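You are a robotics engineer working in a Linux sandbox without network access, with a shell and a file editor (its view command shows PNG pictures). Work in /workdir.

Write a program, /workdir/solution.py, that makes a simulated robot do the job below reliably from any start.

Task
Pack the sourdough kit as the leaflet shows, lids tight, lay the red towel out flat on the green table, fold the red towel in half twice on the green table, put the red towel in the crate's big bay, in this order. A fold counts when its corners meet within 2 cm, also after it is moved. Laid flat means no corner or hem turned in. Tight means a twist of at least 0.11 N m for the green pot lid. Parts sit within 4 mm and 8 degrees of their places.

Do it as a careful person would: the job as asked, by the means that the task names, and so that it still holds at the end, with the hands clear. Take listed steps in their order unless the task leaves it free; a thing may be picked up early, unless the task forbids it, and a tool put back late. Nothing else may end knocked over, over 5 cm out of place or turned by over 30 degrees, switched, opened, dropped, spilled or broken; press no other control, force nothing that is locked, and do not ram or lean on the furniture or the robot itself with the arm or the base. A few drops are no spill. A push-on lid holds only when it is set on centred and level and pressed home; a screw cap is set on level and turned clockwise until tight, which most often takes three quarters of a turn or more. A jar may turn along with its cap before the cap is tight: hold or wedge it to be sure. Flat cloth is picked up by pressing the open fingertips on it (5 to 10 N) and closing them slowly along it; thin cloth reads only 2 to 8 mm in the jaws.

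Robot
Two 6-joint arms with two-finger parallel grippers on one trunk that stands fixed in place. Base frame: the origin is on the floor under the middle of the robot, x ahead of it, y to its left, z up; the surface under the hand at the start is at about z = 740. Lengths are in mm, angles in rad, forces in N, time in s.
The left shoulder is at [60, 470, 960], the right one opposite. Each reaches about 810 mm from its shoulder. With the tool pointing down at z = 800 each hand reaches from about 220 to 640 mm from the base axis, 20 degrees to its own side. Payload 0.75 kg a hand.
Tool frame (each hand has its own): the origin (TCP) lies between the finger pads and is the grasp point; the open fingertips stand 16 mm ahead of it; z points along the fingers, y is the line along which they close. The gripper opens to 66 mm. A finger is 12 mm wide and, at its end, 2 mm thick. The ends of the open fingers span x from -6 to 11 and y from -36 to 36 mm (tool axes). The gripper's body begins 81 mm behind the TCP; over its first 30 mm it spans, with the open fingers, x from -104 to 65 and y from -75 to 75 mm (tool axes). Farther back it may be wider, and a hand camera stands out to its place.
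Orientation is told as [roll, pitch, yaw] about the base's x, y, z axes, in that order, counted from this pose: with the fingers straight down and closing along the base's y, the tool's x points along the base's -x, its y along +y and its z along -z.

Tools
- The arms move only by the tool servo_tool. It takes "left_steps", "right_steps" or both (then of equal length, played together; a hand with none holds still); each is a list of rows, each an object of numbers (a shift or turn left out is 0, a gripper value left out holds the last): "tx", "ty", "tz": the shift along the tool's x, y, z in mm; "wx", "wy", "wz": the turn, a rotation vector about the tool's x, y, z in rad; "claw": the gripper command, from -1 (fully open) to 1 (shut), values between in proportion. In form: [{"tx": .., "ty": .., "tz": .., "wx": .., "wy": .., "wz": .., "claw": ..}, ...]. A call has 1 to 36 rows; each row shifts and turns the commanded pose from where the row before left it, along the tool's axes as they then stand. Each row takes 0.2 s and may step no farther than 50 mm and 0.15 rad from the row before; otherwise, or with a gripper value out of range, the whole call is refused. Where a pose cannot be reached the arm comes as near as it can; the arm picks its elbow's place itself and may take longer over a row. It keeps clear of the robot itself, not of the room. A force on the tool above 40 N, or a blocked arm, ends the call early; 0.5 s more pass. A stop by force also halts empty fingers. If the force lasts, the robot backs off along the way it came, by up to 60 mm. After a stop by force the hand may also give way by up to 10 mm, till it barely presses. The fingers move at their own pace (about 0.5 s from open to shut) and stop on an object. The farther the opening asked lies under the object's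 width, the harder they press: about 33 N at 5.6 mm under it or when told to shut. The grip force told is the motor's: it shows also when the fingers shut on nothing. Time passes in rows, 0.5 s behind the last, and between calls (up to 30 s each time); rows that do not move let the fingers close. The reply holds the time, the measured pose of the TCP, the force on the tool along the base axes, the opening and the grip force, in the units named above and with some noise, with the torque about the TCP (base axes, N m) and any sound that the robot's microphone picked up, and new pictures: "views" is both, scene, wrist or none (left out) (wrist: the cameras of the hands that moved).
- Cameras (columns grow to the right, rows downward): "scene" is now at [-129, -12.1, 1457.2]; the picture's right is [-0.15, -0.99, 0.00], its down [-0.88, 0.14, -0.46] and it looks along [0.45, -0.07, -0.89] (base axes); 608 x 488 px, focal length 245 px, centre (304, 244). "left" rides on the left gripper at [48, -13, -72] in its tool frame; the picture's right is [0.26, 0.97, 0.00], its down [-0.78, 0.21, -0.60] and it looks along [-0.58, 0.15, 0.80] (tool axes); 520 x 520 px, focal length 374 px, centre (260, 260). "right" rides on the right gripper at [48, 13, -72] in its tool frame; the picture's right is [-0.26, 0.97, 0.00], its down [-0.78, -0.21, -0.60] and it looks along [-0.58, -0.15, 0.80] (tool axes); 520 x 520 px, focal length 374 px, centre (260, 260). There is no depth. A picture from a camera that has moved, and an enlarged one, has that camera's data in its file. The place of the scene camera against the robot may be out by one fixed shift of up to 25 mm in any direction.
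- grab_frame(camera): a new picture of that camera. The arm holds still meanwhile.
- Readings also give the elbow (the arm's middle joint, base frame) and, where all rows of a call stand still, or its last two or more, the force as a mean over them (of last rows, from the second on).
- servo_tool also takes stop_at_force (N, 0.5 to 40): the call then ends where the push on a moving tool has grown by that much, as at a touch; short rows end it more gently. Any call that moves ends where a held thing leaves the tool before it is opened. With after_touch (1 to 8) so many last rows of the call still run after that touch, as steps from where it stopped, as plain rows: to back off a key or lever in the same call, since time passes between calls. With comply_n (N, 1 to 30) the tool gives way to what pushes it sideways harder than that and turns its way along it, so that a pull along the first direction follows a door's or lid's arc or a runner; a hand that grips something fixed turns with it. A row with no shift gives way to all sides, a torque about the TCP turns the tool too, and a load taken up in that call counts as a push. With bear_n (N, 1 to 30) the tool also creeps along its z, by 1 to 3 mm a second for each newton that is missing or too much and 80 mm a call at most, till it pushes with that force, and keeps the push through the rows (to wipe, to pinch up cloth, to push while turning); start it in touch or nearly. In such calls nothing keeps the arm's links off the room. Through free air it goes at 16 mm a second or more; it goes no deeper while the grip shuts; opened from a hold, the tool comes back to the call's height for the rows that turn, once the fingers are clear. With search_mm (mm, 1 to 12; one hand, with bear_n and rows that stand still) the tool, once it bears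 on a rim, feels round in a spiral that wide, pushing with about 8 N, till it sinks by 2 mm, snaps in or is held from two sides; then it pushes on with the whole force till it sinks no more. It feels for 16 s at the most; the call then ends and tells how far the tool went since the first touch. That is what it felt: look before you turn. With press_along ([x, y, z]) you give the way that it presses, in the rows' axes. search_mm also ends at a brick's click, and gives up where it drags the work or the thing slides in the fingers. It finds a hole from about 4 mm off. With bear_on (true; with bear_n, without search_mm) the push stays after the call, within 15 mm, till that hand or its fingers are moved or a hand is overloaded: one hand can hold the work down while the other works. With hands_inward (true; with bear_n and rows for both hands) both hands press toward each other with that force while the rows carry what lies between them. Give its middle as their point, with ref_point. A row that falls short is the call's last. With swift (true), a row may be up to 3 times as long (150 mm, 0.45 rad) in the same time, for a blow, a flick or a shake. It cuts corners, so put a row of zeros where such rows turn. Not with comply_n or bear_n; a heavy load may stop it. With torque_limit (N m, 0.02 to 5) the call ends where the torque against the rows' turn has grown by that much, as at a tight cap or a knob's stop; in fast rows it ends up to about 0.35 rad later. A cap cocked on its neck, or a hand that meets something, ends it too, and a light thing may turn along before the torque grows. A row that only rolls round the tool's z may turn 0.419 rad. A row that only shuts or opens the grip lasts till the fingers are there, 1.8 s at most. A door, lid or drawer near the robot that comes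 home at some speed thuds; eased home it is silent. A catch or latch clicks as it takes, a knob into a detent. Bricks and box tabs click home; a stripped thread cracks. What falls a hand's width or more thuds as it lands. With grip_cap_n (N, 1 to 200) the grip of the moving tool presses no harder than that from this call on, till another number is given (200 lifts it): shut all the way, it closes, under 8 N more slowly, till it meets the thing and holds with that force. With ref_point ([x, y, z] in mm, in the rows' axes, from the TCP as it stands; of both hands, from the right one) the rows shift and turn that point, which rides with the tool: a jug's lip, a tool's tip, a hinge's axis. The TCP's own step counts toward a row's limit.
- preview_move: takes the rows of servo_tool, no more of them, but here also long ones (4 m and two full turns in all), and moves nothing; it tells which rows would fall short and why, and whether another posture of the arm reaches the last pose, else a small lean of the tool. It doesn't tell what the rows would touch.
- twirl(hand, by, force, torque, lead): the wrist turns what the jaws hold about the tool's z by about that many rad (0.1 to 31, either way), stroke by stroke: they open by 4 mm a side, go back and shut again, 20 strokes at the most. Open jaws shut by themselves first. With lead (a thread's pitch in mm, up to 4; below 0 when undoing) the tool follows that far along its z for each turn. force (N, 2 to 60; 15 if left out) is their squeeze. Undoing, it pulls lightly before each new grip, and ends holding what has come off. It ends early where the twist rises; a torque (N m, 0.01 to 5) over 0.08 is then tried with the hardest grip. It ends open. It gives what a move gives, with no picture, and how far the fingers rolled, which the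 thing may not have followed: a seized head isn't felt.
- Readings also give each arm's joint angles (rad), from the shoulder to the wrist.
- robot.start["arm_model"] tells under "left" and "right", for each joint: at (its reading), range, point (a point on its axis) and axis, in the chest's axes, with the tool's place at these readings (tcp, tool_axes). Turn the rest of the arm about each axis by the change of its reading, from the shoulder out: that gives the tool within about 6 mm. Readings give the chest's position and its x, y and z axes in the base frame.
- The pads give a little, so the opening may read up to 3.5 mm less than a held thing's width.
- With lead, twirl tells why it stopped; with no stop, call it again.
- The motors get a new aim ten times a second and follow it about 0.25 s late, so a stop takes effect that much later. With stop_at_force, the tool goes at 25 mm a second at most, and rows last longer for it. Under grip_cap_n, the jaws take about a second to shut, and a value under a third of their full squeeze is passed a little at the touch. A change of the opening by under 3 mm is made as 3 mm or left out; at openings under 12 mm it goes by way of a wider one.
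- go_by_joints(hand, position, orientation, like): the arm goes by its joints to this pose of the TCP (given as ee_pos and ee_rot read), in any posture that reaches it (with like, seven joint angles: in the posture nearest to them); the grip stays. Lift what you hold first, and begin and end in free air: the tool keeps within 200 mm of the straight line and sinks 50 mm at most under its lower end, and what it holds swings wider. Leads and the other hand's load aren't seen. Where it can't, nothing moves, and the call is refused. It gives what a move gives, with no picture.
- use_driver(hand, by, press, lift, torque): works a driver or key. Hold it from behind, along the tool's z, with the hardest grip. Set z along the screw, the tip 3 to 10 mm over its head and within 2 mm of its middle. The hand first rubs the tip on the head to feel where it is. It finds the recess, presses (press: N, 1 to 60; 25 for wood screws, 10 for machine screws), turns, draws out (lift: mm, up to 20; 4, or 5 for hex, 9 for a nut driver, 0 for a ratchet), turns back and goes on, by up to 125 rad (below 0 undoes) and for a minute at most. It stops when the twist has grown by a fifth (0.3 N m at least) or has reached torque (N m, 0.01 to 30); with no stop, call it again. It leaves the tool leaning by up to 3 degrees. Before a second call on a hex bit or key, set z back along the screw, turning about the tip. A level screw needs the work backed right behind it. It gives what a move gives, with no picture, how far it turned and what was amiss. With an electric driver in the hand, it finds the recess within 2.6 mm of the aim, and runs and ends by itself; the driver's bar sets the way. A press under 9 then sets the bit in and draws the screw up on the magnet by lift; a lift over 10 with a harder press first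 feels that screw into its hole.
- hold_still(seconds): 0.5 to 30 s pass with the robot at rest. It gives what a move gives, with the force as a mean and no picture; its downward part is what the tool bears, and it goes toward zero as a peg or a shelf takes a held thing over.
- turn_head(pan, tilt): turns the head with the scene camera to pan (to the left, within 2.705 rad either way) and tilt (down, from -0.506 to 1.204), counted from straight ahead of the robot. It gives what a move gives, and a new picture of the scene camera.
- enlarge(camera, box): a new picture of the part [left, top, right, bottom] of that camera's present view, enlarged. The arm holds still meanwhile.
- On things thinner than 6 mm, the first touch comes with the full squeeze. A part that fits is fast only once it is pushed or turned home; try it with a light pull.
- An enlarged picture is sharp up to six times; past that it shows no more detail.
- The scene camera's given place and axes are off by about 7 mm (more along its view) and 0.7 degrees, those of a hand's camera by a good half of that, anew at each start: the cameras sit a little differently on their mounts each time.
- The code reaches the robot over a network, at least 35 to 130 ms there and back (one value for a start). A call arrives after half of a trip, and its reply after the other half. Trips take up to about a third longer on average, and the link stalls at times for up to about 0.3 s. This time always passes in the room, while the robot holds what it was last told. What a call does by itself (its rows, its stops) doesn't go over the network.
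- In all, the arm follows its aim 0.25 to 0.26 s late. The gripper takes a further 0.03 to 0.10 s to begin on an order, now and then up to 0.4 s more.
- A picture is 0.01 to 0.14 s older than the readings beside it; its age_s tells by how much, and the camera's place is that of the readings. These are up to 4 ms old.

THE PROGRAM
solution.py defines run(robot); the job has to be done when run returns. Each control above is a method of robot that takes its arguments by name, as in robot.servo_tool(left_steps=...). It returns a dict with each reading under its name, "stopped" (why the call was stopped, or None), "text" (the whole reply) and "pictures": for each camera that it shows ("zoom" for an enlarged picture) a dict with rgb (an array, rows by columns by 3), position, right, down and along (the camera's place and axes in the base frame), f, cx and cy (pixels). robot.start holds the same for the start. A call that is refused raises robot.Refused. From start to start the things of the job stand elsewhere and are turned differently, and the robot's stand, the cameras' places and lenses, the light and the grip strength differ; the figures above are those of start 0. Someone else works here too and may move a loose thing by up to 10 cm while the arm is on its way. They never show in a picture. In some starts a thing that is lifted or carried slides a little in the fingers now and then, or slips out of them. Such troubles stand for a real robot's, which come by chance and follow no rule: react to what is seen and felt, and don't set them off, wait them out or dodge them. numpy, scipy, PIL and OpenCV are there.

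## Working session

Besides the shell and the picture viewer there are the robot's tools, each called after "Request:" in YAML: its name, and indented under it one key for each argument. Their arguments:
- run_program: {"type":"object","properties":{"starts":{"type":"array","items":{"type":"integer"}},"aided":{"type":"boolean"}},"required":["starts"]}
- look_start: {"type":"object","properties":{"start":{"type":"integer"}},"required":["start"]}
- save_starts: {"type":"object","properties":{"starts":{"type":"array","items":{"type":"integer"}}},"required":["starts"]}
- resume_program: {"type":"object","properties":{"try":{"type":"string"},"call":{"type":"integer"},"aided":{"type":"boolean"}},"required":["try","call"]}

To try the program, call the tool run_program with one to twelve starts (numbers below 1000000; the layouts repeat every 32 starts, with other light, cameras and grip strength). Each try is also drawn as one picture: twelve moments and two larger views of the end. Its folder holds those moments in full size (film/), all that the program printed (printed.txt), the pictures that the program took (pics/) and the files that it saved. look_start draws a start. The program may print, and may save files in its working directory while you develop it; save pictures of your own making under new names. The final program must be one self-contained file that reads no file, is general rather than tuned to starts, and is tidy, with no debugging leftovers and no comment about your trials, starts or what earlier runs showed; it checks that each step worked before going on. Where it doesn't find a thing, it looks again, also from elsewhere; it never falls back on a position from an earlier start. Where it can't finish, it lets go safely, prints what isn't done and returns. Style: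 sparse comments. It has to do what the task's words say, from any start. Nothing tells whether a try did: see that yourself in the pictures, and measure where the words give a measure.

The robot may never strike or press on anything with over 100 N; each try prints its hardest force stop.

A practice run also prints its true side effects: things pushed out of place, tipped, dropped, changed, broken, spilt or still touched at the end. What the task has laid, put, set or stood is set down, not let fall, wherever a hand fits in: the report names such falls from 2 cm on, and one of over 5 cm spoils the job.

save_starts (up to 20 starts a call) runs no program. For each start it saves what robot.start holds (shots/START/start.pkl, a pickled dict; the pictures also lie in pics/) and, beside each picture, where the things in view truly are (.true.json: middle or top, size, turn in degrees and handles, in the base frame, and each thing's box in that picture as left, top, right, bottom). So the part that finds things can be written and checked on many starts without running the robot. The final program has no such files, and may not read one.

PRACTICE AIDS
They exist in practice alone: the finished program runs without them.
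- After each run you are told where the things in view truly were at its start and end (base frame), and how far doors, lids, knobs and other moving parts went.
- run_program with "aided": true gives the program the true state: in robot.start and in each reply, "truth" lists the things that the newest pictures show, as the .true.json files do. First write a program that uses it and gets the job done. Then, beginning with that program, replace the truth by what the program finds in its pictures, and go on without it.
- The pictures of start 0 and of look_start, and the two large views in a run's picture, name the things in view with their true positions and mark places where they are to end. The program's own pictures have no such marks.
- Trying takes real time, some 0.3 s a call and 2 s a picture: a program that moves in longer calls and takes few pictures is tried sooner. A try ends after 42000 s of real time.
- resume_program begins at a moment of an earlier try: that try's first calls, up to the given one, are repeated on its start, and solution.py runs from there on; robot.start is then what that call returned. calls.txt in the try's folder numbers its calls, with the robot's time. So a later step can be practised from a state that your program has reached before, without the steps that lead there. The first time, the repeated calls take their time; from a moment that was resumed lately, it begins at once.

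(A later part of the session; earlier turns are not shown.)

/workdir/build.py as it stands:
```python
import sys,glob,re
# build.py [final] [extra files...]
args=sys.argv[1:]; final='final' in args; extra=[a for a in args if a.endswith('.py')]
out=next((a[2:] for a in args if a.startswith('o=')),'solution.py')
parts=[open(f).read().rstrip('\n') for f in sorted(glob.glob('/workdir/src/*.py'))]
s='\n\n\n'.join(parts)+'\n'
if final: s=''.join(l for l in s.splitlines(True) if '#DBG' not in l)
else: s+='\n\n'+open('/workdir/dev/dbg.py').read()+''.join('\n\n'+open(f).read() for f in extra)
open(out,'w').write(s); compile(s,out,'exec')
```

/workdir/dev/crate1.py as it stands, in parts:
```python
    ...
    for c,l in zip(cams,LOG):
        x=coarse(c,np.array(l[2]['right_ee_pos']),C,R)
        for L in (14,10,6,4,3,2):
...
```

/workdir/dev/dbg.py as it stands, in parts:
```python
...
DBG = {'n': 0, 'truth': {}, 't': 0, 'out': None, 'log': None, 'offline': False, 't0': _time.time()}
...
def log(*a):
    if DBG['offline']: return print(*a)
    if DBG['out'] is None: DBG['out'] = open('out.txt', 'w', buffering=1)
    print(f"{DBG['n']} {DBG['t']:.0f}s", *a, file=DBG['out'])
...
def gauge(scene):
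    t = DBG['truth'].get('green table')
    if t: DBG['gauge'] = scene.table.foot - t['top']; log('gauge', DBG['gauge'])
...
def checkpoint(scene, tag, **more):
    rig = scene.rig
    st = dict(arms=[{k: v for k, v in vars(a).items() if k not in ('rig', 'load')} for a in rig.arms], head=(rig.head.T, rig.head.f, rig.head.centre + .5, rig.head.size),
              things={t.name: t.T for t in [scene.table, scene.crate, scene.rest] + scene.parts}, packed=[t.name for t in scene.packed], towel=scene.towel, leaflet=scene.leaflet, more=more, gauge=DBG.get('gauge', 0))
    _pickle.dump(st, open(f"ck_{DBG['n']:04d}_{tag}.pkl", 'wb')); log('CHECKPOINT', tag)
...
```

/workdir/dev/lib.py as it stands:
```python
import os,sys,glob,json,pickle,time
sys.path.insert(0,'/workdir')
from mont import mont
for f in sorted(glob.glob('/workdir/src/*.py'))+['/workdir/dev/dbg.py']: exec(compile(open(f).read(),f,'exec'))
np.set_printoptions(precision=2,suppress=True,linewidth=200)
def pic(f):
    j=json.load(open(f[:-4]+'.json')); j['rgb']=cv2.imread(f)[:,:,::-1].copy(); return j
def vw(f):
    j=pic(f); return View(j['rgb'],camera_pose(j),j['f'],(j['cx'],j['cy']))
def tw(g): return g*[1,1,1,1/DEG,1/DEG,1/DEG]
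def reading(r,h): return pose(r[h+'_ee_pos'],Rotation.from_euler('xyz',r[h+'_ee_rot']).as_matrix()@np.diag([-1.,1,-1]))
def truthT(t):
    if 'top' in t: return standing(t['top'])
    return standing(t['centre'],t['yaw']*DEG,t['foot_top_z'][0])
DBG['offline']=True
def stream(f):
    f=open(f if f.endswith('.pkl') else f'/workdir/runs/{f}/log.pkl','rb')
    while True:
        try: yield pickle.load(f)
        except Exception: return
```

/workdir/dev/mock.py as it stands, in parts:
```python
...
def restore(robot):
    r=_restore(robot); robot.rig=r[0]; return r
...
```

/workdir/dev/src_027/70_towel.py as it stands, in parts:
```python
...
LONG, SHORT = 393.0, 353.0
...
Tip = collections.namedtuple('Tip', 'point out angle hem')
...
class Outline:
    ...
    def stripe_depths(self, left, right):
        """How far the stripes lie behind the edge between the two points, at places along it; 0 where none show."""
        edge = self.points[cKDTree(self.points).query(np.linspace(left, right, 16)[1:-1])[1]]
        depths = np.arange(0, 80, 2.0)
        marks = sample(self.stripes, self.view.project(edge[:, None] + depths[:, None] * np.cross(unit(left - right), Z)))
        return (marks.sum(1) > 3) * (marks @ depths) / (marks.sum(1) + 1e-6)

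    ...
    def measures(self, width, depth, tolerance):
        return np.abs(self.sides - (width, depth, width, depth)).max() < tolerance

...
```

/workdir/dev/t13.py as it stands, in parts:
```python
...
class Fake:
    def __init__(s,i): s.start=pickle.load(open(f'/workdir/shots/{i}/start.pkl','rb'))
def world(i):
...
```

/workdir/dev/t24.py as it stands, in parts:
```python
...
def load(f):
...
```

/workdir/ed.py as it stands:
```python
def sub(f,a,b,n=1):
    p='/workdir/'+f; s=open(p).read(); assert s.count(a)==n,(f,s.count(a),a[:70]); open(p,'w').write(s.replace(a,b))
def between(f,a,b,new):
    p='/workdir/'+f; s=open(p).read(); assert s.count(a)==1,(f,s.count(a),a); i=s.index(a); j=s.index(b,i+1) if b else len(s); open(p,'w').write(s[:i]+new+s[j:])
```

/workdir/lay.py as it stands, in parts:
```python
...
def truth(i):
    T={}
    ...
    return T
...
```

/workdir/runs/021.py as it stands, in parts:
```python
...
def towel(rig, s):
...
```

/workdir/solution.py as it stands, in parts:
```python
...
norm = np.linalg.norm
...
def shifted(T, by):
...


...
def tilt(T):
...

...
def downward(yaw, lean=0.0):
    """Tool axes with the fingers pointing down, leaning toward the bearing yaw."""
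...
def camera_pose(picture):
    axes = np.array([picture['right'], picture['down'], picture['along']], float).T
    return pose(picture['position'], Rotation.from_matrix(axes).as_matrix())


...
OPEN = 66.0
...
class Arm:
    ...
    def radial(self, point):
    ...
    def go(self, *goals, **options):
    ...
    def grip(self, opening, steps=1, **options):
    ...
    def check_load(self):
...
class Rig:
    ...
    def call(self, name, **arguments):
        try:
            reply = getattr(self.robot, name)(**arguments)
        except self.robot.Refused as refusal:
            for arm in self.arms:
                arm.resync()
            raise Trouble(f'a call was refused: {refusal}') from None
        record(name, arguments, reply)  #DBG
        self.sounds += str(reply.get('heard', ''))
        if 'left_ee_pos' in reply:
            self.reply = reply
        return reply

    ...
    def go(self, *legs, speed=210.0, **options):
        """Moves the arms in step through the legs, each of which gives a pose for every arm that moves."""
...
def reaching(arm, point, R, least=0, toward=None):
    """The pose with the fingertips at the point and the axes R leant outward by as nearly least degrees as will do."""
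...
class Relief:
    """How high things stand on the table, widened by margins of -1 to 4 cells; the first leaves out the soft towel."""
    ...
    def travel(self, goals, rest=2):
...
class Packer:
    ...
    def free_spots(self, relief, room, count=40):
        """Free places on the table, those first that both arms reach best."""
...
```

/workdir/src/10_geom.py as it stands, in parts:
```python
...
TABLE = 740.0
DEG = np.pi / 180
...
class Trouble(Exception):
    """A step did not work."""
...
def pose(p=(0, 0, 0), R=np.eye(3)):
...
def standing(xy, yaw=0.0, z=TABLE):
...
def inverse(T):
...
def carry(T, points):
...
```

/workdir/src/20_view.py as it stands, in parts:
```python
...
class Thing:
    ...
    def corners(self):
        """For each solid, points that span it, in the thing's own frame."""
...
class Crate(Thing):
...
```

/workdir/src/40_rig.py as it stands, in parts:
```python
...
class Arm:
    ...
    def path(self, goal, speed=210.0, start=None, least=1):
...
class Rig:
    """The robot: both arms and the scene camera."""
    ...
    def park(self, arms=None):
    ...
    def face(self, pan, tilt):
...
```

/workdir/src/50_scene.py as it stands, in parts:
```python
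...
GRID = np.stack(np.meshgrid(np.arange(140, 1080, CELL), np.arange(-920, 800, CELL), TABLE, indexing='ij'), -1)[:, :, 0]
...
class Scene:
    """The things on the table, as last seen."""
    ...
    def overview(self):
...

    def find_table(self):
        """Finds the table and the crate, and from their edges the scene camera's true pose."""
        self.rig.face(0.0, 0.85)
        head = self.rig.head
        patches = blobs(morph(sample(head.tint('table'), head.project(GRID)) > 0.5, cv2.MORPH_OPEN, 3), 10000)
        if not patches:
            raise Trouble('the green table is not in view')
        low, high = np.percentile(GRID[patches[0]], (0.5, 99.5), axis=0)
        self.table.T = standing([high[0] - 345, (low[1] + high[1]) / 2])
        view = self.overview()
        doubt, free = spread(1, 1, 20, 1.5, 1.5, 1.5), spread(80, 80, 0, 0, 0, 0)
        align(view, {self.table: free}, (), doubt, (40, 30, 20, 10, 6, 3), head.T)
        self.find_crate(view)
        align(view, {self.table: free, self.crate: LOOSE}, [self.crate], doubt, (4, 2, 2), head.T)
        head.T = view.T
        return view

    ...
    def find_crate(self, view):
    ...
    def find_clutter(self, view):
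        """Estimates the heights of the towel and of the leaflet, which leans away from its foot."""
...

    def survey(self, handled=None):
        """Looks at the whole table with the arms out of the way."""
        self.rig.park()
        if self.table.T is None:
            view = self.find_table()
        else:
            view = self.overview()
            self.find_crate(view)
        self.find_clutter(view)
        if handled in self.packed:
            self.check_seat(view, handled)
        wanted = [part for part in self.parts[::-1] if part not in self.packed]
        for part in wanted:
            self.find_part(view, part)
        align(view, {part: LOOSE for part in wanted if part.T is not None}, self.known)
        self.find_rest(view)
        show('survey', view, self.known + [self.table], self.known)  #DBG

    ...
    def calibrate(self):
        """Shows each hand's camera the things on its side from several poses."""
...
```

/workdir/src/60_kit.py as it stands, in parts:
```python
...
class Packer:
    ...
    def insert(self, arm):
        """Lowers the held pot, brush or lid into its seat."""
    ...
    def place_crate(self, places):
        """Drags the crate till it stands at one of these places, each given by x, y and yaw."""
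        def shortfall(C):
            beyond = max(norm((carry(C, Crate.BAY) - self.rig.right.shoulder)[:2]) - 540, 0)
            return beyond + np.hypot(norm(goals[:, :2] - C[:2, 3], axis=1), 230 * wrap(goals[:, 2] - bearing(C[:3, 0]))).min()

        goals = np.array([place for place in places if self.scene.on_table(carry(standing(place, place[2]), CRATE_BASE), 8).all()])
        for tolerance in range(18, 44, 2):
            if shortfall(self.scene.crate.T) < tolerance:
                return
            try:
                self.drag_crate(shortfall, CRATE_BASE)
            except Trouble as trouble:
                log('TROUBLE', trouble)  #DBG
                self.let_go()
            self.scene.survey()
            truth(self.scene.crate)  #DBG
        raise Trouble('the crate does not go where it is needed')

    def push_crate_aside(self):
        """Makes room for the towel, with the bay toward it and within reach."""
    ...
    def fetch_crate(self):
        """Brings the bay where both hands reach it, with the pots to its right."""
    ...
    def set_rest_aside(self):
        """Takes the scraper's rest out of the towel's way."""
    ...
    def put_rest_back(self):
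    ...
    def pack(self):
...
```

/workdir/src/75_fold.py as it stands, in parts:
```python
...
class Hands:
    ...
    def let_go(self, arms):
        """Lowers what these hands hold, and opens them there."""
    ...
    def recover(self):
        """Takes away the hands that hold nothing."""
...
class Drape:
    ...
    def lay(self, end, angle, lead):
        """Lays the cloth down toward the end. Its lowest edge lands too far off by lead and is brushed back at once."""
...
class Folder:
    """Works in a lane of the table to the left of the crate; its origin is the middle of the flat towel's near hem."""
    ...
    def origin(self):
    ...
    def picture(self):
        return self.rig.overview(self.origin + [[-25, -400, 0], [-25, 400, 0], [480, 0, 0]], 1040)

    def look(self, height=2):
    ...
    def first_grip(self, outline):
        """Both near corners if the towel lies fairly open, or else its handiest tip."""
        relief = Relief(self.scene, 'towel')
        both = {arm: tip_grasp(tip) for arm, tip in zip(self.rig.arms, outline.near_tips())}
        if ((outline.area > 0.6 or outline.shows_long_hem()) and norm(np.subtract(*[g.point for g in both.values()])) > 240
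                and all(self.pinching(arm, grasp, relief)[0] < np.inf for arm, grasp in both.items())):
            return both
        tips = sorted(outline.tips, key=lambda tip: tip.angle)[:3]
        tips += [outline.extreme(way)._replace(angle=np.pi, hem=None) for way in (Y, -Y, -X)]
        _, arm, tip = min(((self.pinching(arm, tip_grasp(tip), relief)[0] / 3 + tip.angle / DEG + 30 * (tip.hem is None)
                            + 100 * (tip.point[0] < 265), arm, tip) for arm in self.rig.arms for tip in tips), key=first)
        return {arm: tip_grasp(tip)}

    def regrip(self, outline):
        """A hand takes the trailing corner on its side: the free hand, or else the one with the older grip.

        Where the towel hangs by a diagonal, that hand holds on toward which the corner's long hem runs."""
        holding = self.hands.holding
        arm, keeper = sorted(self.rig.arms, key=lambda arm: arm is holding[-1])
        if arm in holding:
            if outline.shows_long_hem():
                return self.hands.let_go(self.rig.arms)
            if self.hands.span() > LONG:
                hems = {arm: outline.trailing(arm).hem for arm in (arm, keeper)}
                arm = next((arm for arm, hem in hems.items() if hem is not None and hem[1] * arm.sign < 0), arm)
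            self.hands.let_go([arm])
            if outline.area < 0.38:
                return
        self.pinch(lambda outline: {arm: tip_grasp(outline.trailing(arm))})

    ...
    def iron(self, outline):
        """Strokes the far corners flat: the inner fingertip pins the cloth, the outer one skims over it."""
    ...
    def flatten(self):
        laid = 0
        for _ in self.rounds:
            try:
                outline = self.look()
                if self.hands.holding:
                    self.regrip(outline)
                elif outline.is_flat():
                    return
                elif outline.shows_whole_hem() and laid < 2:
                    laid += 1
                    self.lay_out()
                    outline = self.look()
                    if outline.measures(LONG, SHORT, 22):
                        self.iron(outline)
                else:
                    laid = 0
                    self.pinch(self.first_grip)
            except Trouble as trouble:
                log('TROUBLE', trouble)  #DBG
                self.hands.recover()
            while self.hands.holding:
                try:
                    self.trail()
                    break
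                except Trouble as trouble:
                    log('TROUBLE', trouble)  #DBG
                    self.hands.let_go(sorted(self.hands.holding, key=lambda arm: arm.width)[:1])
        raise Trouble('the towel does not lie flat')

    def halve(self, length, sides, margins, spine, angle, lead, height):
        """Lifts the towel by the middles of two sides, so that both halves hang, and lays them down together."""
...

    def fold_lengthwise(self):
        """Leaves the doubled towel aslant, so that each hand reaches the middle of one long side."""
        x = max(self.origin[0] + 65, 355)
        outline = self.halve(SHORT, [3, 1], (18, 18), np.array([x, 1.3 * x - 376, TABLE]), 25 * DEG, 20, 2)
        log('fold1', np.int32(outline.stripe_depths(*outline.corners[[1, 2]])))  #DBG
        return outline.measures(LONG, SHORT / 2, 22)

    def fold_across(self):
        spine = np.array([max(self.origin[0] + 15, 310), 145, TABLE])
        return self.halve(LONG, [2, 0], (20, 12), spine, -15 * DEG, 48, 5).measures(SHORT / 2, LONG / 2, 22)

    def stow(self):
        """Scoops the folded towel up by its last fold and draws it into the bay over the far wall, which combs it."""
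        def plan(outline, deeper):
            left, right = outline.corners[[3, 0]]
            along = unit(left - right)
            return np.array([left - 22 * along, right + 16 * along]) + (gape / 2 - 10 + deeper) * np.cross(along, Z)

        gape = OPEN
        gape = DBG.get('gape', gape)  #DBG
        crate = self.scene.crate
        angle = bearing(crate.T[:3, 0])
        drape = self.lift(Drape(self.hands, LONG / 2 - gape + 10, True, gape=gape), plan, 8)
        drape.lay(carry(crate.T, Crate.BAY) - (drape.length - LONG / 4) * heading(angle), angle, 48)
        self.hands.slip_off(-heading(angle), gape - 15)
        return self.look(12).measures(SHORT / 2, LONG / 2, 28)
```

```bash
cd /workdir && python3 - <<'EOF'
from ed import *
sub('src/50_scene.py','''    def find_table(self):
        """Finds the table and the crate, and from their edges the scene camera's true pose."""
        self.rig.face(0.0, 0.85)
''','''    def find_table(self, pan, nod):
        """Finds the table and the crate, and from their edges the scene camera's true pose."""
        self.rig.face(pan, nod)
''')
sub('src/50_scene.py','''        self.rig.park()
        if self.table.T is None:
            view = self.find_table()
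        else:
            view = self.overview()
            self.find_crate(view)
        self.find_clutter(view)
''','''        self.rig.park()
        view = self.look_around()
        self.find_clutter(view)
''')
sub('src/50_scene.py','''    def survey(self, handled=None):
''','''    def look_around(self):
        """A picture of the table that shows the crate, with the head turned anew if need be."""
        if self.table.T is not None:
            with contextlib.suppress(Trouble):
                view = self.overview()
                self.find_crate(view)
                return view
        for pan, nod in ((0.0, 0.85), (-0.25, 0.95), (0.25, 0.75)):
            with contextlib.suppress(Trouble):
                return self.find_table(pan, nod)
        raise Trouble('the green table with the crate is nowhere to be seen')

    def survey(self, handled=None):
''')
sub('src/75_fold.py','''        return self.rig.overview(self.origin + [[-25, -400, 0], [-25, 400, 0], [480, 0, 0]], 1040)
''','''        lane = self.origin + [[-25, -400, 0], [-25, 400, 0], [480, 0, 0]]
        return self.rig.overview(np.vstack([lane, GRID[self.scene.towel > 0]]), 1040)
''')
sub('src/75_fold.py','''        holding = self.hands.holding
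        top = max(arm.tip[2] for arm in holding) + 60
''','''        holding, self.scene.towel[:] = self.hands.holding, 0
        top = max(arm.tip[2] for arm in holding) + 60
''')
sub('src/75_fold.py','''                self.hands.recover()
''','''                self.hands.recover()
                if not self.hands.holding:
                    self.scene.survey()
''')
sub('src/75_fold.py','''        _, arm, tip = min(((self.pinching''','''        tips += [Tip(outline.points.mean(0) - 35 * X, -X, 2 * np.pi, None)]
        _, arm, tip = min(((self.pinching''')
between('src/75_fold.py','    def fold_lengthwise(self):','    def stow(self):','''    def fold_lengthwise(self):
        """Leaves the doubled towel aslant, so that each hand reaches the middle of one long side."""
        x = max(self.origin[0] + 65, 355)
        outline = self.halve(SHORT, [3, 1], (18, 18), np.array([x, 1.3 * x - 376, TABLE]), 25 * DEG, 20, 2)
        log('fold1', np.int32(outline.stripe_depths(*outline.corners[[1, 2]])))  #DBG
        if not outline.measures(LONG, SHORT / 2, 22):
            raise Trouble('the first fold is uneven')

    def fold_across(self):
        spine = np.array([max(self.origin[0] + 15, 310), 145, TABLE])
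        if not self.halve(LONG, [2, 0], (20, 12), spine, -15 * DEG, 48, 5).measures(SHORT / 2, LONG / 2, 22):
            raise Trouble('the second fold is uneven')

''')
sub('src/75_fold.py','''        return self.look(12).measures(SHORT / 2, LONG / 2, 28)
''','''        self.scene.survey()
        outline = self.look(12)
        if (np.abs(carry(inverse(crate.T), outline.points) - Crate.BAY) > 133).any() or not outline.measures(SHORT / 2, LONG / 2, 28):
            raise Trouble('the towel does not lie folded in the bay')
''')
open('src/90_run.py','w').write('''# ---------------------------------------------------------------- the job

def put_towel_away(scene, packer, folder):
    """Begins again with laying the towel out whenever a later step comes out wrong."""
    with contextlib.suppress(Trouble):
        packer.set_rest_aside()
    for tries_left in reversed(range(5)):
        try:
            packer.push_crate_aside()
            checkpoint(scene, 'aside')  #DBG
            folder.flatten()
            checkpoint(scene, 'flat')  #DBG
            folder.fold_lengthwise()
            checkpoint(scene, 'fold1')  #DBG
            folder.fold_across()
            checkpoint(scene, 'fold2')  #DBG
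            scene.survey()
            packer.fetch_crate()
            checkpoint(scene, 'fetched')  #DBG
            return folder.stow()
        except Trouble:
            log('TOWEL TROUBLE', _sys.exc_info()[1])  #DBG
            folder.hands.let_go(scene.rig.arms)
            scene.survey()
            if not tries_left:
                raise


def run(robot):
    rig = Rig(robot)
    scene = Scene(rig)
    packer, folder = Packer(rig, scene), Folder(rig, scene)
    undone = 'the kit is not packed, and the towel is not folded and put away'
    try:
        scene.survey()
        gauge(scene)  #DBG
        scene.calibrate()
        packer.pack()
        checkpoint(scene, 'packed')  #DBG
        undone = 'the towel is not folded and put away'
        put_towel_away(scene, packer, folder)
        print('Done: the kit is packed, and the folded towel lies in the bay.')
    except Trouble as trouble:
        print(f'Not done: {undone} ({trouble}).')
    try:
        packer.let_go()
        packer.put_rest_back()
    except Trouble as trouble:
        print(f'Not done: tidying up ({trouble}).')
''')
EOF
python3 build.py; cat dev/mock.py; cat ck.py; python3 - <<'EOF'
import sys; sys.path.insert(0,'/workdir/dev')
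import lay, numpy as np
for i in range(32):
    T=lay.truth(i); c=np.array(T['red towel']['corners']); print(i, c.min(0)[:2].astype(int), c.max(0)[:2].astype(int), T.get('green table',{}).get('top'))
EOF
```

```text
# crude towel mock: catches Python errors and reach problems.  usage: mock.py ckfile [seed]
exec(open('/workdir/dev/lib.py').read())
import base64,zlib
class Mock:
    class Refused(Exception): pass
    def __init__(s,st,seed):
        s.cmd={a['side']:a['command'].copy() for a in st['arms']}; s.w={'left':66.,'right':66.}; s.pin={}; s.q={}; s.t=0; s.rig=None
        n,m=13,15; s.U=np.stack(np.meshgrid(np.linspace(0,SHORT,n),np.linspace(0,LONG,m),indexing='ij'),-1).reshape(-1,2); I=np.arange(n*m).reshape(n,m)
        s.Q=np.stack([I[:-1,:-1],I[1:,:-1],I[1:,1:],I[:-1,1:]],-1).reshape(-1,4); s.E=[]
        for p in (0,1): s.E+=[(I[p:-1:2].ravel(),I[p+1::2].ravel(),1),(I[:,p:-1:2].ravel(),I[:,p+1::2].ravel(),1),(I[p:-1:2,:-1].ravel(),I[p+1::2,1:].ravel(),.5),(I[p:-1:2,1:].ravel(),I[p+1::2,:-1].ravel(),.5)]
        r=np.random.default_rng(seed); P=s.U-s.U.mean(0)
        for k in range(3*(seed>0)):
            h=heading(r.uniform(0,7))[:2]; d=(P-P.mean(0))@h-r.uniform(10,50); P=P-2*np.maximum(d,0)[:,None]*h
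        s.P=np.c_[P-P.mean(0)+(450,40),np.full(len(P),741.)]; s.start=s.reply()
    def tip(s,h):
        a=getattr(s.rig,h); return carry(a.true(backward(a.shoulder,s.read[h]),a.errors),TIP)
    def reply(s):
        s.read={}
        for h,T in s.cmd.items():
            sh=np.array([60,470 if h=='left' else -470,960.]); q=backward(sh,T); w=weight_moments(q); q=q+2.9*w/1000; fr=np.array([4,3.6+1.15*abs(w[1]),7,2.2,1.8,5])/1000; s.q[h]=np.clip(s.q.get(h,q),q-fr,q+fr); s.read[h]=forward(sh,s.q[h])[0]
            if norm(wrist(T)-sh)>612: print('  OUT OF REACH',h,T[:3,3],norm(wrist(T)-sh))
            if s.rig: s.read[h]=shifted(s.read[h],max(742-s.tip(h)[2],0)*Z)
        if len(s.pin)==2:
            d=s.tip('left')-s.tip('right'); e=max(norm(d)-norm(s.U[s.pin['left']]-s.U[s.pin['right']]),0)/2*unit(d)
            s.read={'left':shifted(s.read['left'],-e),'right':shifted(s.read['right'],e)}
        r={'stopped':None,'time_s':s.t,'pictures':{}}
        for h,T in s.read.items(): r.update({h+'_ee_pos':T[:3,3],h+'_ee_rot':Rotation.from_matrix(T[:3,:3]@downward(0).T).as_euler('xyz'),h+'_grip_width':s.w[h],h+'_ft_force':[0,0,0],h+'_ft_torque':[0,0,0]})
        return r
    def close(s):
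        A=[getattr(s.rig,h) for h in s.cmd]; T=[a.true(backward(a.shoulder,s.read[a.side]),a.errors) for a in A]
        s.near=min(s.near,cKDTree(limb(A[0],T[0])).query(limb(A[1],T[1]))[0].min()); s.hard=np.maximum(s.hard,[a.strain(t) for a,t in zip(A,T)])
    def hold_still(s,seconds): return s.reply()
    def servo_tool(s,left_steps=(),right_steps=(),**k):
        assert 0<max(len(left_steps),len(right_steps))<=36 and (not left_steps or not right_steps or len(left_steps)==len(right_steps))
        s.near,s.hard=999,0
        for rows in itertools.zip_longest(left_steps,right_steps,fillvalue={}):
            old={h:s.tip(h) for h in s.cmd}; s.t+=.2
            for h,row in zip(('left','right'),rows):
                s.cmd[h]=s.cmd[h]@nudged(pose(),np.array([row.get(x,0) for x in ROW_KEYS],float))
                if 'claw' in row:
                    assert abs(row['claw'])<=1; s.w[h]=(1-row['claw'])*33
                    if s.w[h]>8: s.pin.pop(h,None)
                    elif s.w[h]<1:
                        d=norm(s.P-old[h],axis=1)
                        if d.min()<24: s.pin[h]=d.argmin(); s.w[h]=2.5
            s.reply(); s.close(); new={h:s.tip(h) for h in s.cmd}
            for f in np.linspace(0,1,13)[1:] if s.pin else ():
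                P0=s.P.copy(); s.P[:,2]-=4
                for _ in range(4):
                    for a,b,k in s.E:
                        d=s.P[b]-s.P[a]; l=norm(d,axis=1)[:,None]+1e-6; c=d*(1-norm(s.U[b]-s.U[a],axis=1)[:,None]/l)*k/2; s.P[a]+=c; s.P[b]-=c
                    low=s.P[:,2]<741.5; s.P[low]+=.3*(P0[low]-s.P[low])*(1,1,0)
                    for h,i in s.pin.items():
                        p=old[h]+f*(new[h]-old[h]); d=s.P-p; s.P=p+d*np.minimum(norm(s.U-s.U[i],axis=1)/(norm(d,axis=1)+1e-6),1)[:,None]
                    s.P[:,2]=np.maximum(s.P[:,2],741)
        s.t+=.6
        if s.near<40 or max(s.hard)>.75: print('   near %.0f strain'%s.near,s.hard)
        return s.reply()
    def enlarge(s,camera,box):
        H=s.rig.head; k=H.size[0]/(box[2]-box[0]); c=(H.centre+.5-box[:2])*k; I=np.zeros((488,608,3),np.uint8); I[:]=80,105,89
        d=(s.P-H.eye)@H.T[:3,:3]; u=d[:,:2]/d[:,2:]*H.f*k+c-.5
        for q in s.Q: cv2.fillConvexPoly(I,cv2.convexHull(np.int32(u[q]*8)),(150,55,45),8,3)
        return {'pictures':{'zoom':{'rgb':I,'f':H.f*k,'cx':c[0],'cy':c[1]}}}
st=pickle.load(open(sys.argv[1],'rb')); st['more']['name']='mock'; STATE=base64.b64encode(zlib.compress(pickle.dumps({0:st})))
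exec(open(sys.argv[3]).read()); snap=checkpoint=lambda *a,**k:None
def show_outline(v,o): print("  look %.2f %.0f"%(o.area,o.flaw()),o.sides,np.int32(o.corners[:,:2]).tolist())
Outline.stripe_depths=lambda s,a,b:np.full(14,34.)
robot=Mock(st,int(sys.argv[2])); _restore=restore
def restore(robot):
    r=_restore(robot); robot.rig=r[0]; return r
run(robot); print('time',robot.t)
# ck.py rundir:call ... : states after those calls of the tries' own logs, keyed by the robot's time
import sys,zlib,base64
exec(open('/workdir/dev/lib.py').read())
S={}
for arg in sys.argv[1:]:
    d,n=arg.split(':'); n=int(n)
    f=max(f for f in glob.glob(f'runs/{d}/ck_*.pkl') if int(os.path.basename(f)[3:7])<=n); n0=int(os.path.basename(f)[3:7])
    st=pickle.load(open(f,'rb')); L=list(stream(d))
    for name,k,r,_ in L[n0:n]:
        for a in st['arms']:
            rows=k.get(a['side']+'_steps',[])
            for row in rows: a['command']=a['command']@nudged(pose(),np.array([row.get(x,0) for x in ROW_KEYS],float))
            if rows and ('bear_n' in k or r['stopped']): a['command']=reading(r,a['side']); a['bias']=np.zeros(6)
    t=[r['time_s'] for _,_,r,_ in L[:n] if 'time_s' in r][-1]; st['more']['name']=arg; S[t]=st; print(arg,t)
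open('/workdir/dev/state.py','w').write('STATE = %r\n'%base64.b64encode(zlib.compress(pickle.dumps(S))))
0 [273 -96] [531  95] [600.0, -70.0, 740.0]
1 [233  26] [488 195] [550.0, 80.0, 740.0]
2 [ 268 -125] [540  43] [600.0, -20.0, 740.0]
3 [ 283 -174] [538  -5] [600.0, -120.0, 740.0]
4 [233 -23] [488 145] [550.0, 30.0, 740.0]
5 [ 203 -243] [472 -80] [550.0, -170.0, 740.0]
6 [ 283 -173] [544  -6] [600.0, -120.0, 740.0]
7 [ 201 -159] [464 -12] [550.0, -70.0, 740.0]
8 [ 233 -123] [488  45] [550.0, -70.0, 740.0]
9 [ 283 -174] [538  -5] [600.0, -120.0, 740.0]
10 [258   0] [524 189] [600.0, 80.0, 740.0]
11 [333 -23] [588 145] [650.0, 30.0, 740.0]
12 [ 283 -173] [538  -5] [600.0, -120.0, 740.0]
13 [ 260 -198] [509 -36] [550.0, -170.0, 740.0]
14 [287 -48] [542 126] [600.0, 30.0, 740.0]
15 [ 286 -332] [ 538 -144] [600.0, -220.0, 740.0]
16 [333 -24] [588 145] [650.0, 30.0, 740.0]
17 [283 -74] [538  95] [600.0, -20.0, 740.0]
18 [283 -74] [538  95] [600.0, -20.0, 740.0]
19 [255  21] [517 221] [600.0, 80.0, 740.0]
20 [ 283 -124] [538  45] [600.0, -70.0, 740.0]
21 [ 283 -174] [538  -5] [600.0, -120.0, 740.0]
22 [ 240 -224] [506 -79] [550.0, -170.0, 740.0]
23 [335 -60] [579 127] [600.0, -20.0, 740.0]
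24 [316 -15] [580 153] [600.0, 80.0, 740.0]
25 [287 -36] [523 164] [600.0, 30.0, 740.0]
26 [233 -24] [488 145] [550.0, 30.0, 740.0]
27 [ 266 -131] [538  29] None
28 [283 -74] [538  95] [600.0, -20.0, 740.0]
29 [254 -11] [504 138] [550.0, 30.0, 740.0]
30 [283 -74] [538  95] [600.0, -20.0, 740.0]
31 [ 225 -211] [469 -25] [550.0, -170.0, 740.0]
```

```bash
cd /workdir && export OMP_NUM_THREADS=1 OPENBLAS_NUM_THREADS=1 && cat > dev/x9.py <<'EOF'
def run(robot):
    rig, s, more = restore(robot); f = Folder(rig, s); p = Packer(rig, s)
    s.pots, s.lids, s.packed = [], [], [s.scraper, s.brush]
    if DBG['offline']: s.survey = lambda *a: None
    def fetch():
        if DBG['offline']: s.crate.T = standing((410, -228), 0.1)
        else: s.survey(); p.fetch_crate()
    for step in (f.flatten, lambda: f.iron(f.look()), f.fold_lengthwise, f.fold_across, fetch, f.stow):
        try: step()
        except Trouble as e: log('TROUBLE', e)
EOF
(time python3 dev/mock.py runs/021_start10/ck_0172_flat.pkl 0 dev/x9.py > /tmp/m0.txt 2>&1) & (timeout 300 python3 dev/mock.py runs/021_start10/ck_0172_flat.pkl 3 dev/x9.py > /tmp/m1.txt 2>&1); wait; cut -c1-200 /tmp/m0.txt; grep -v moved /tmp/m1.txt | cut -c1-150 | tail -70
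```

```text
RESUME mock 0
  look 1.00 2 [392.42 352.   392.52 353.75] [[272, -156], [624, -156], [626, 236], [272, 236]]
  look 1.00 2 [392.42 352.   392.52 353.75] [[272, -156], [624, -156], [626, 236], [272, 236]]
  smoothed [('left', array([17.8 , 25.85, -0.  ]), 56.0), ('right', array([ 17.56, -26.72,   0.  ]), 56.0)]
  look 1.00 2 [392.42 352.   392.52 353.75] [[272, -156], [624, -156], [626, 236], [272, 236]]
  moved True [('left', array([-1.34,  0.63, -1.  ]), 50.0, 0, [0, 0, 0]), ('right', array([-0.78, -0.41, -0.71]), 50.0, 0, [0, 0, 0])]
pinch left [451.87 218.24 742.  ] lean 0 [-5.63 -9.99  0.02] 2.5 50.0
pinch right [ 451.52 -138.24  742.  ] lean 0 [-4.92  9.56 -0.01] 2.5 50.0
  moved True [('left', array([  0.23, -13.23,   0.16]), 2.5, 0, [0, 0, 0]), ('right', array([-0.14, 13.97,  0.18]), 2.5, 0, [0, 0, 0])]
  moved True [('left', array([  9.61, -10.49,  -0.11]), 2.5, 0, [0, 0, 0]), ('right', array([-9.68, 10.55, -1.04]), 2.5, 46, [0, 0, 0])]
  moved True [('left', array([  9.45, -10.66,  -0.3 ]), 2.5, 0, [0, 0, 0]), ('right', array([-9.43, 10.59, -0.2 ]), 2.5, 50, [0, 0, 0])]
  moved True [('left', array([  9.22, -11.  ,  -0.25]), 2.5, 0, [0, 0, 0]), ('right', array([-9.34, 10.72,  0.05]), 2.5, 0, [0, 0, 0])]
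  look 0.40 24 [384.48 146.05 392.19 145.94] [[451, -79], [587, -25], [429, 333], [297, 272]]
fold1 [34 34 34 34 34 34 34 34 34 34 34 34 34 34]
TROUBLE the first fold is uneven
  look 0.40 24 [384.48 146.05 392.19 145.94] [[451, -79], [587, -25], [429, 333], [297, 272]]
   near 22 strain [0.49 0.25]
  moved True [('left', array([ 0.05, -0.02,  0.26]), 50.0, 16, [0, 0, 0]), ('right', array([-0.31, -1.44, -1.71]), 50.0, 29, [0, 0, 0])]
   near 21 strain [0.24 0.26]
   near 22 strain [0.21 0.23]
pinch left [503.15 149.41 742.  ] lean 17 [-4.21  2.66  0.01] 2.5 50.0
pinch right [375.23  92.52 742.  ] lean 29 [-2.72 -6.74  0.01] 2.5 50.0
   near 22 strain [0.23 0.25]
   near 23 strain [0.6  0.59]
  moved True [('left', array([-0.17, -0.12,  0.34]), 2.5, 14, [0, 0, 0]), ('right', array([ 0.02, -0.06,  0.24]), 2.5, 35, [0, 0, 0])]
   near 24 strain [0.58 0.58]
  moved True [('left', array([0.47, 0.78, 0.16]), 2.5, 21, [0, 0, 0]), ('right', array([-0.38,  0.22, -2.71]), 2.5, 38, [0, 0, 0])]
  moved True [('left', array([0.28, 0.49, 0.17]), 2.5, 22, [0, 0, 0]), ('right', array([ 0.02, -0.26, -0.04]), 2.5, 37, [0, 0, 0])]
   near 23 strain [0.52 0.56]
  moved True [('left', array([-0.01,  0.12,  0.08]), 2.5, 16, [0, 0, 0]), ('right', array([-0.43,  0.13, -0.08]), 2.5, 29, [0, 0, 0])]
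   near 26 strain [0.   0.34]
   near 25 strain [0.   0.34]
  look 0.23 73 [164.86 233.64 238.28 167.68] [[325, 64], [512, -76], [498, 161], [344, 228]]
TROUBLE the second fold is uneven
  look 0.23 72 [164.14 234.34 237.53 165.41] [[324, 64], [512, -75], [497, 161], [345, 227]]
   near 25 strain [0 0]
  moved True [('left', array([-1.86,  1.06, -1.19]), 66.0, 15, [0, 0, 0]), ('right', array([-0.38, -0.85, -1.23]), 66.0, 30, [0, 0, 0])]
   near 24 strain [0.06 0.02]
   near 27 strain [0.05 0.  ]
pinch left [399.16 205.42 742.  ] lean 16 [-5.83  3.76  0.01] 2.5 66.0
pinch right [381.48  66.54 742.  ] lean 30 [-4.67 -7.43  0.  ] 2.5 66.0
   near 25 strain [0 0]
   near 26 strain [0.   0.57]
  moved True [('left', array([ 0.06, -0.12,  0.2 ]), 2.5, 16, [0, 0, 0]), ('right', array([0.38, 0.01, 0.36]), 2.5, 31, [0, 0, 0])]
   near 20 strain [0.59 0.57]
  moved True [('left', array([ 0.1 , -0.14,  0.1 ]), 2.5, 51, [0, 0, 0]), ('right', array([0.05, 0.27, 0.24]), 2.5, 15, [0, 0, 0])]
  moved True [('left', array([0.53, 0.24, 0.07]), 2.5, 51, [0, 0, 0]), ('right', array([ 0.24, -0.23,  0.11]), 2.5, 15, [0, 0, 0])]
   near 27 strain [0.54 0.  ]
  moved True [('left', array([ 0.01,  0.03, -0.47]), 2.5, 31, [0, 0, 0]), ('right', array([0.03, 0.26, 0.23]), 2.5, 14, [0, 0, 0])]
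   near 28 strain [0 0]
   near 27 strain [0.05 0.  ]
  look 0.23 52 [179.75 166.73 272.1  139.69] [[394, -255], [557, -287], [505, -20], [377, -76]]
TROUBLE the towel does not lie folded in the bay
time 115.40000000000076
  look 0.75 17 [343.96 261.17 465.13 265.59] [[525, -74], [785, -92], [784, 372], [540, 269]]
length 329.30957322053473 [ 430.21  205.66 1160.23]
  look 0.77 39 [298.99 313.25 344.86 331.67] [[268, -77], [581, -101], [624, 241], [293, 220]]
  look 0.71 31 [291.59 299.68 346.29 294.09] [[277, -87], [576, -114], [597, 230], [304, 203]]
pinch left [345.32 174.75 742.  ] lean 0 [-3.39  3.03  0.  ] 2.5 50.0
span 446.6630607990813 426.6349827638479
  look 0.41 19 [122.11 275.12 478.52 252.43] [[573, 71], [785, -103], [784, 375], [618, 185]]
length 273.40383244977886 [ 430.54 -148.29 1162.81]
  look 0.58 2014 [ 407.09 2520.33 1970.95  408.1 ] [[597, -189], [591, 2330], [592, 359], [294, 81]]
  look 0.56 79 [404.44  47.23 593.34 404.59] [[608, -176], [609, -223], [594, 369], [302, 88]]
   near 119 strain [0.42 1.24]
pinch right [377.67  86.87 742.  ] lean 16 [-3.45 -5.71  0.  ] 2.5 50.0
   near 116 strain [0.42 1.27]
   near 119 strain [0.33 0.83]
span 321.5983820877476 294.41684482930265
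  look 0.76 21 [336.41 266.45 463.87 271.15] [[523, -94], [786, -139], [785, 324], [526, 242]]
length 327.7683528873764 [ 430.06  210.85 1160.48]
  look 0.73 27 [284.21 320.74 318.08 340.67] [[281, -80], [601, -81], [620, 235], [281, 203]]
  look 0.70 40 [290.07 311.96 315.48 306.4 ] [[288, -89], [600, -97], [599, 218], [293, 200]]
pinch left [335.92 161.57 742.  ] lean 0 [-4.04  2.58 -0.  ] 2.5 50.0
span 448.7741317033268 428.5416862922251
  look 0.40 31 [ 67.8  252.23 510.6  322.28] [[610, 47], [786, -134], [784, 376], [598, 113]]
length 272.5001111671802 [ 430.11 -149.31 1161.17]
  look 0.58 84 [436.61 416.11 170.76 387.07] [[600, -247], [593, 168], [594, 339], [309, 77]]
TROUBLE the towel does not lie flat
  look 0.58 84 [436.61 416.11 170.76 387.07] [[600, -247], [593, 168], [594, 339], [309, 77]]
  smoothed [('left', array([ 3.29, 32.58, -0.  ]), 56.0)]
  look 0.58 84 [436.61 416.11 170.76 387.07] [[600, -247], [593, 168], [594, 339], [309, 77]]
pinch left [435.2  172.79 742.  ] lean 14 [-5.1   3.31  0.01] 2.5 50.0
pinch right [428.81 -32.67 742.  ] lean 19 [-5.22 -5.64  0.  ] 2.5 50.0
  look 0.29 55 [297.7  166.89 255.53 135.9 ] [[496, 0], [650, 64], [471, 246], [336, 251]]
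fold1 [34 34 34 34 34 34 34 34 34 34 34 34 34 34]
TROUBLE the first fold is uneven
  look 0.29 55 [297.7  166.89 255.53 135.9 ] [[496, 0], [650, 64], [471, 246], [336, 251]]
pinch left [540.04 195.29 742.  ] lean 15 [-4.57  2.29  0.01] 2.5 50.0
pinch right [420.36 122.66 742.  ] lean 40 [-2.77 -6.92  0.02] 0.0 50.0
  smoothed [('left', array([-3.07,  1.7 ,  0.  ]), 50.0), ('right', array([-2.52, -4.65,  0.01]), 50.0)]
  look 0.31 148 [473.04 181.9  202.61 279.08] [[507, -19], [651, 92], [506, 234], [278, 395]]
   near 38 strain [0.84 0.12]
   near 17 strain [0.72 1.9 ]
   near 6 strain [0.62 1.07]
   near 6 strain [0.57 1.03]
pinch left [584.17 115.58 742.  ] lean 57 [-6.35  4.1  -0.01] 2.5 50.0
pinch right [445.71 136.31 742.  ] lean 49 [-2.99 -6.04 -0.02] 2.5 50.0
   near 9 strain [0.57 1.04]
   near 13 strain [0.55 2.16]
   near 39 strain [0.59 0.65]
   near 16 strain [0.25 0.58]
   near 16 strain [0.6  0.56]
   near 18 strain [0.59 0.68]
   near 14 strain [0.57 0.71]
   near 32 strain [0.5  0.61]
   near 36 strain [0.   0.38]
  look 0.22 28 [186.63 153.68 242.55 128.43] [[352, 45], [477, -44], [518, 194], [394, 227]]
TROUBLE the second fold is uneven
  look 0.22 28 [187.35 153.3  241.87 128.7 ] [[352, 45], [476, -44], [518, 193], [394, 228]]
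   near 32 strain [0 0]
   near 31 strain [0.   0.02]
   near 34 strain [0 0]
pinch left [443.93 194.4  742.  ] lean 17 [-6.07  3.59  0.01] 2.5 66.0
pinch right [411.03  48.72 742.  ] lean 29 [-5.03 -7.3   0.  ] 2.5 66.0
   near 32 strain [0 0]
   near 33 strain [0.   0.56]
   near 30 strain [0.58 0.56]
   near 35 strain [0.59 0.  ]
   near 36 strain [0 0]
   near 36 strain [0.09 0.  ]
  look 0.25 93 [199.81 110.23 358.08 217.02] [[403, -238], [513, -229], [538, 127], [400, -39]]
TROUBLE the towel does not lie folded in the bay
time 1110.8000000000927
real	0m8.166s
user	0m7.176s
sys	0m0.150s
```

```bash
cd /workdir && python3 - <<'EOF'
import pickle
P={i:[round(x) for x in list(pickle.load(open(f'shots/{i}/start.pkl','rb'))['left_ee_pos'])+list(pickle.load(open(f'shots/{i}/start.pkl','rb'))['right_ee_pos'])+list(pickle.load(open(f'shots/{i}/start.pkl','rb'))['pictures']['scene']['position'])+[10*pickle.load(open(f'shots/{i}/start.pkl','rb'))['pictures']['scene']['f']]] for i in range(32)}
print(len(set(map(tuple,P.values()))))
open('dev/ident.py','w').write('''STARTS = %r
def identify(s):
    v = list(s['left_ee_pos']) + list(s['right_ee_pos']) + list(s['pictures']['scene']['position']) + [10 * s['pictures']['scene']['f']]
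    return min(STARTS, key=lambda i: norm(np.subtract(STARTS[i], v)))
class Cap(BaseException): pass
_record = record
def record(*a):
    _record(*a)
    if _time.time() - DBG['t0'] > DBG.get('cap', 1e9): raise Cap
import traceback as _tb
def attempt(step):
    try: step(); return True
    except Exception: log('EXCEPTION', _tb.format_exc())
_take = Packer.take
def take(self, arm, part, hold):
    ok = _take(self, arm, part, hold)
    where, lean, side = DBG.get('drops', {}).get(part.name, (None,) * 3)
    if ok and where and side in ('', arm.side):
        del DBG['drops'][part.name]; s = self.scene
        at = {'table': arm.tip * (1, 1, 0) + TABLE * Z, 'free': next(self.free_spots(Relief(s, part), 60), pose(arm.tip * (1, 1, 0) + TABLE * Z))[:3, 3], 'towel': GRID[s.towel > 0].mean(0) + 30 * Z, 'bay': carry(s.crate.T, 20 * Y), 'deck': carry(s.crate.T, [35, -125, 40])}[where]
        T = reaching(arm, at + 95 * Z, downward(arm.radial(at)), min(180 - tilt(hold) / DEG + lean, 60))
        Relief(s, part).travel({arm: T})
        log('DROP', part.name, where, 'tilt %%.0f' %% (tilt(arm.tool @ arm.hold) / DEG))
        arm.grip(OPEN); arm.go(shifted(arm.tool, 30 * Z)); arm.grip(0); arm.check_load()
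    return ok
Packer.take = take
''' % P)
EOF
cat > dev/x2.py <<'EOF'
DROPS = {0: {'brush': ('free', 50, ''), 'green pot': ('bay', 0, 'right'), 'yellow lid': ('table', 0, '')},
         5: {'scraper': ('free', 0, ''), 'purple pot': ('free', 50, '')},
         13: {'yellow pot': ('towel', 0, ''), 'blue pot': ('deck', 0, 'right')},
         20: {'brush': ('bay', 50, 'right'), 'green pot': ('free', 50, '')}}
def run(robot):
    rig = Rig(robot); s = Scene(rig); p, f = Packer(rig, s), Folder(rig, s)
    n = identify(robot.start); DBG.update(cap=125 * 60, drops=DROPS.get(n, {}), gape=50.0 if n in (10, 24, 14, 5, 13) else 66.0); log('START', n, DBG['gape'])
    try:
        s.survey(); gauge(s); s.calibrate()
        if n in (1, 10, 19, 24, 25, 14): s.parts, s.pots, s.lids, p.set_rest_aside = [], [], [], lambda: None
        else:
            if not attempt(p.pack): attempt(p.let_go); s.parts = list(s.packed)
            log('PACKED', [t.name for t in s.packed], 'real %.0f' % (_time.time() - DBG['t0'])); checkpoint(s, 'packed')
        for k in range(3):
            log('TOWEL', attempt(lambda: put_towel_away(s, p, f)), 'real %.0f' % (_time.time() - DBG['t0']))
            if _time.time() - DBG['t0'] > DBG['cap'] - 1500: break
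        attempt(p.put_rest_back)
    except Cap: log('CAP')
EOF
python3 build.py dev/ident.py dev/x2.py && cp solution.py runs/028.py && python3 -m pyflakes solution.py 2>&1 | head
```

```text
32
python3.13: No module named pyflakes
```

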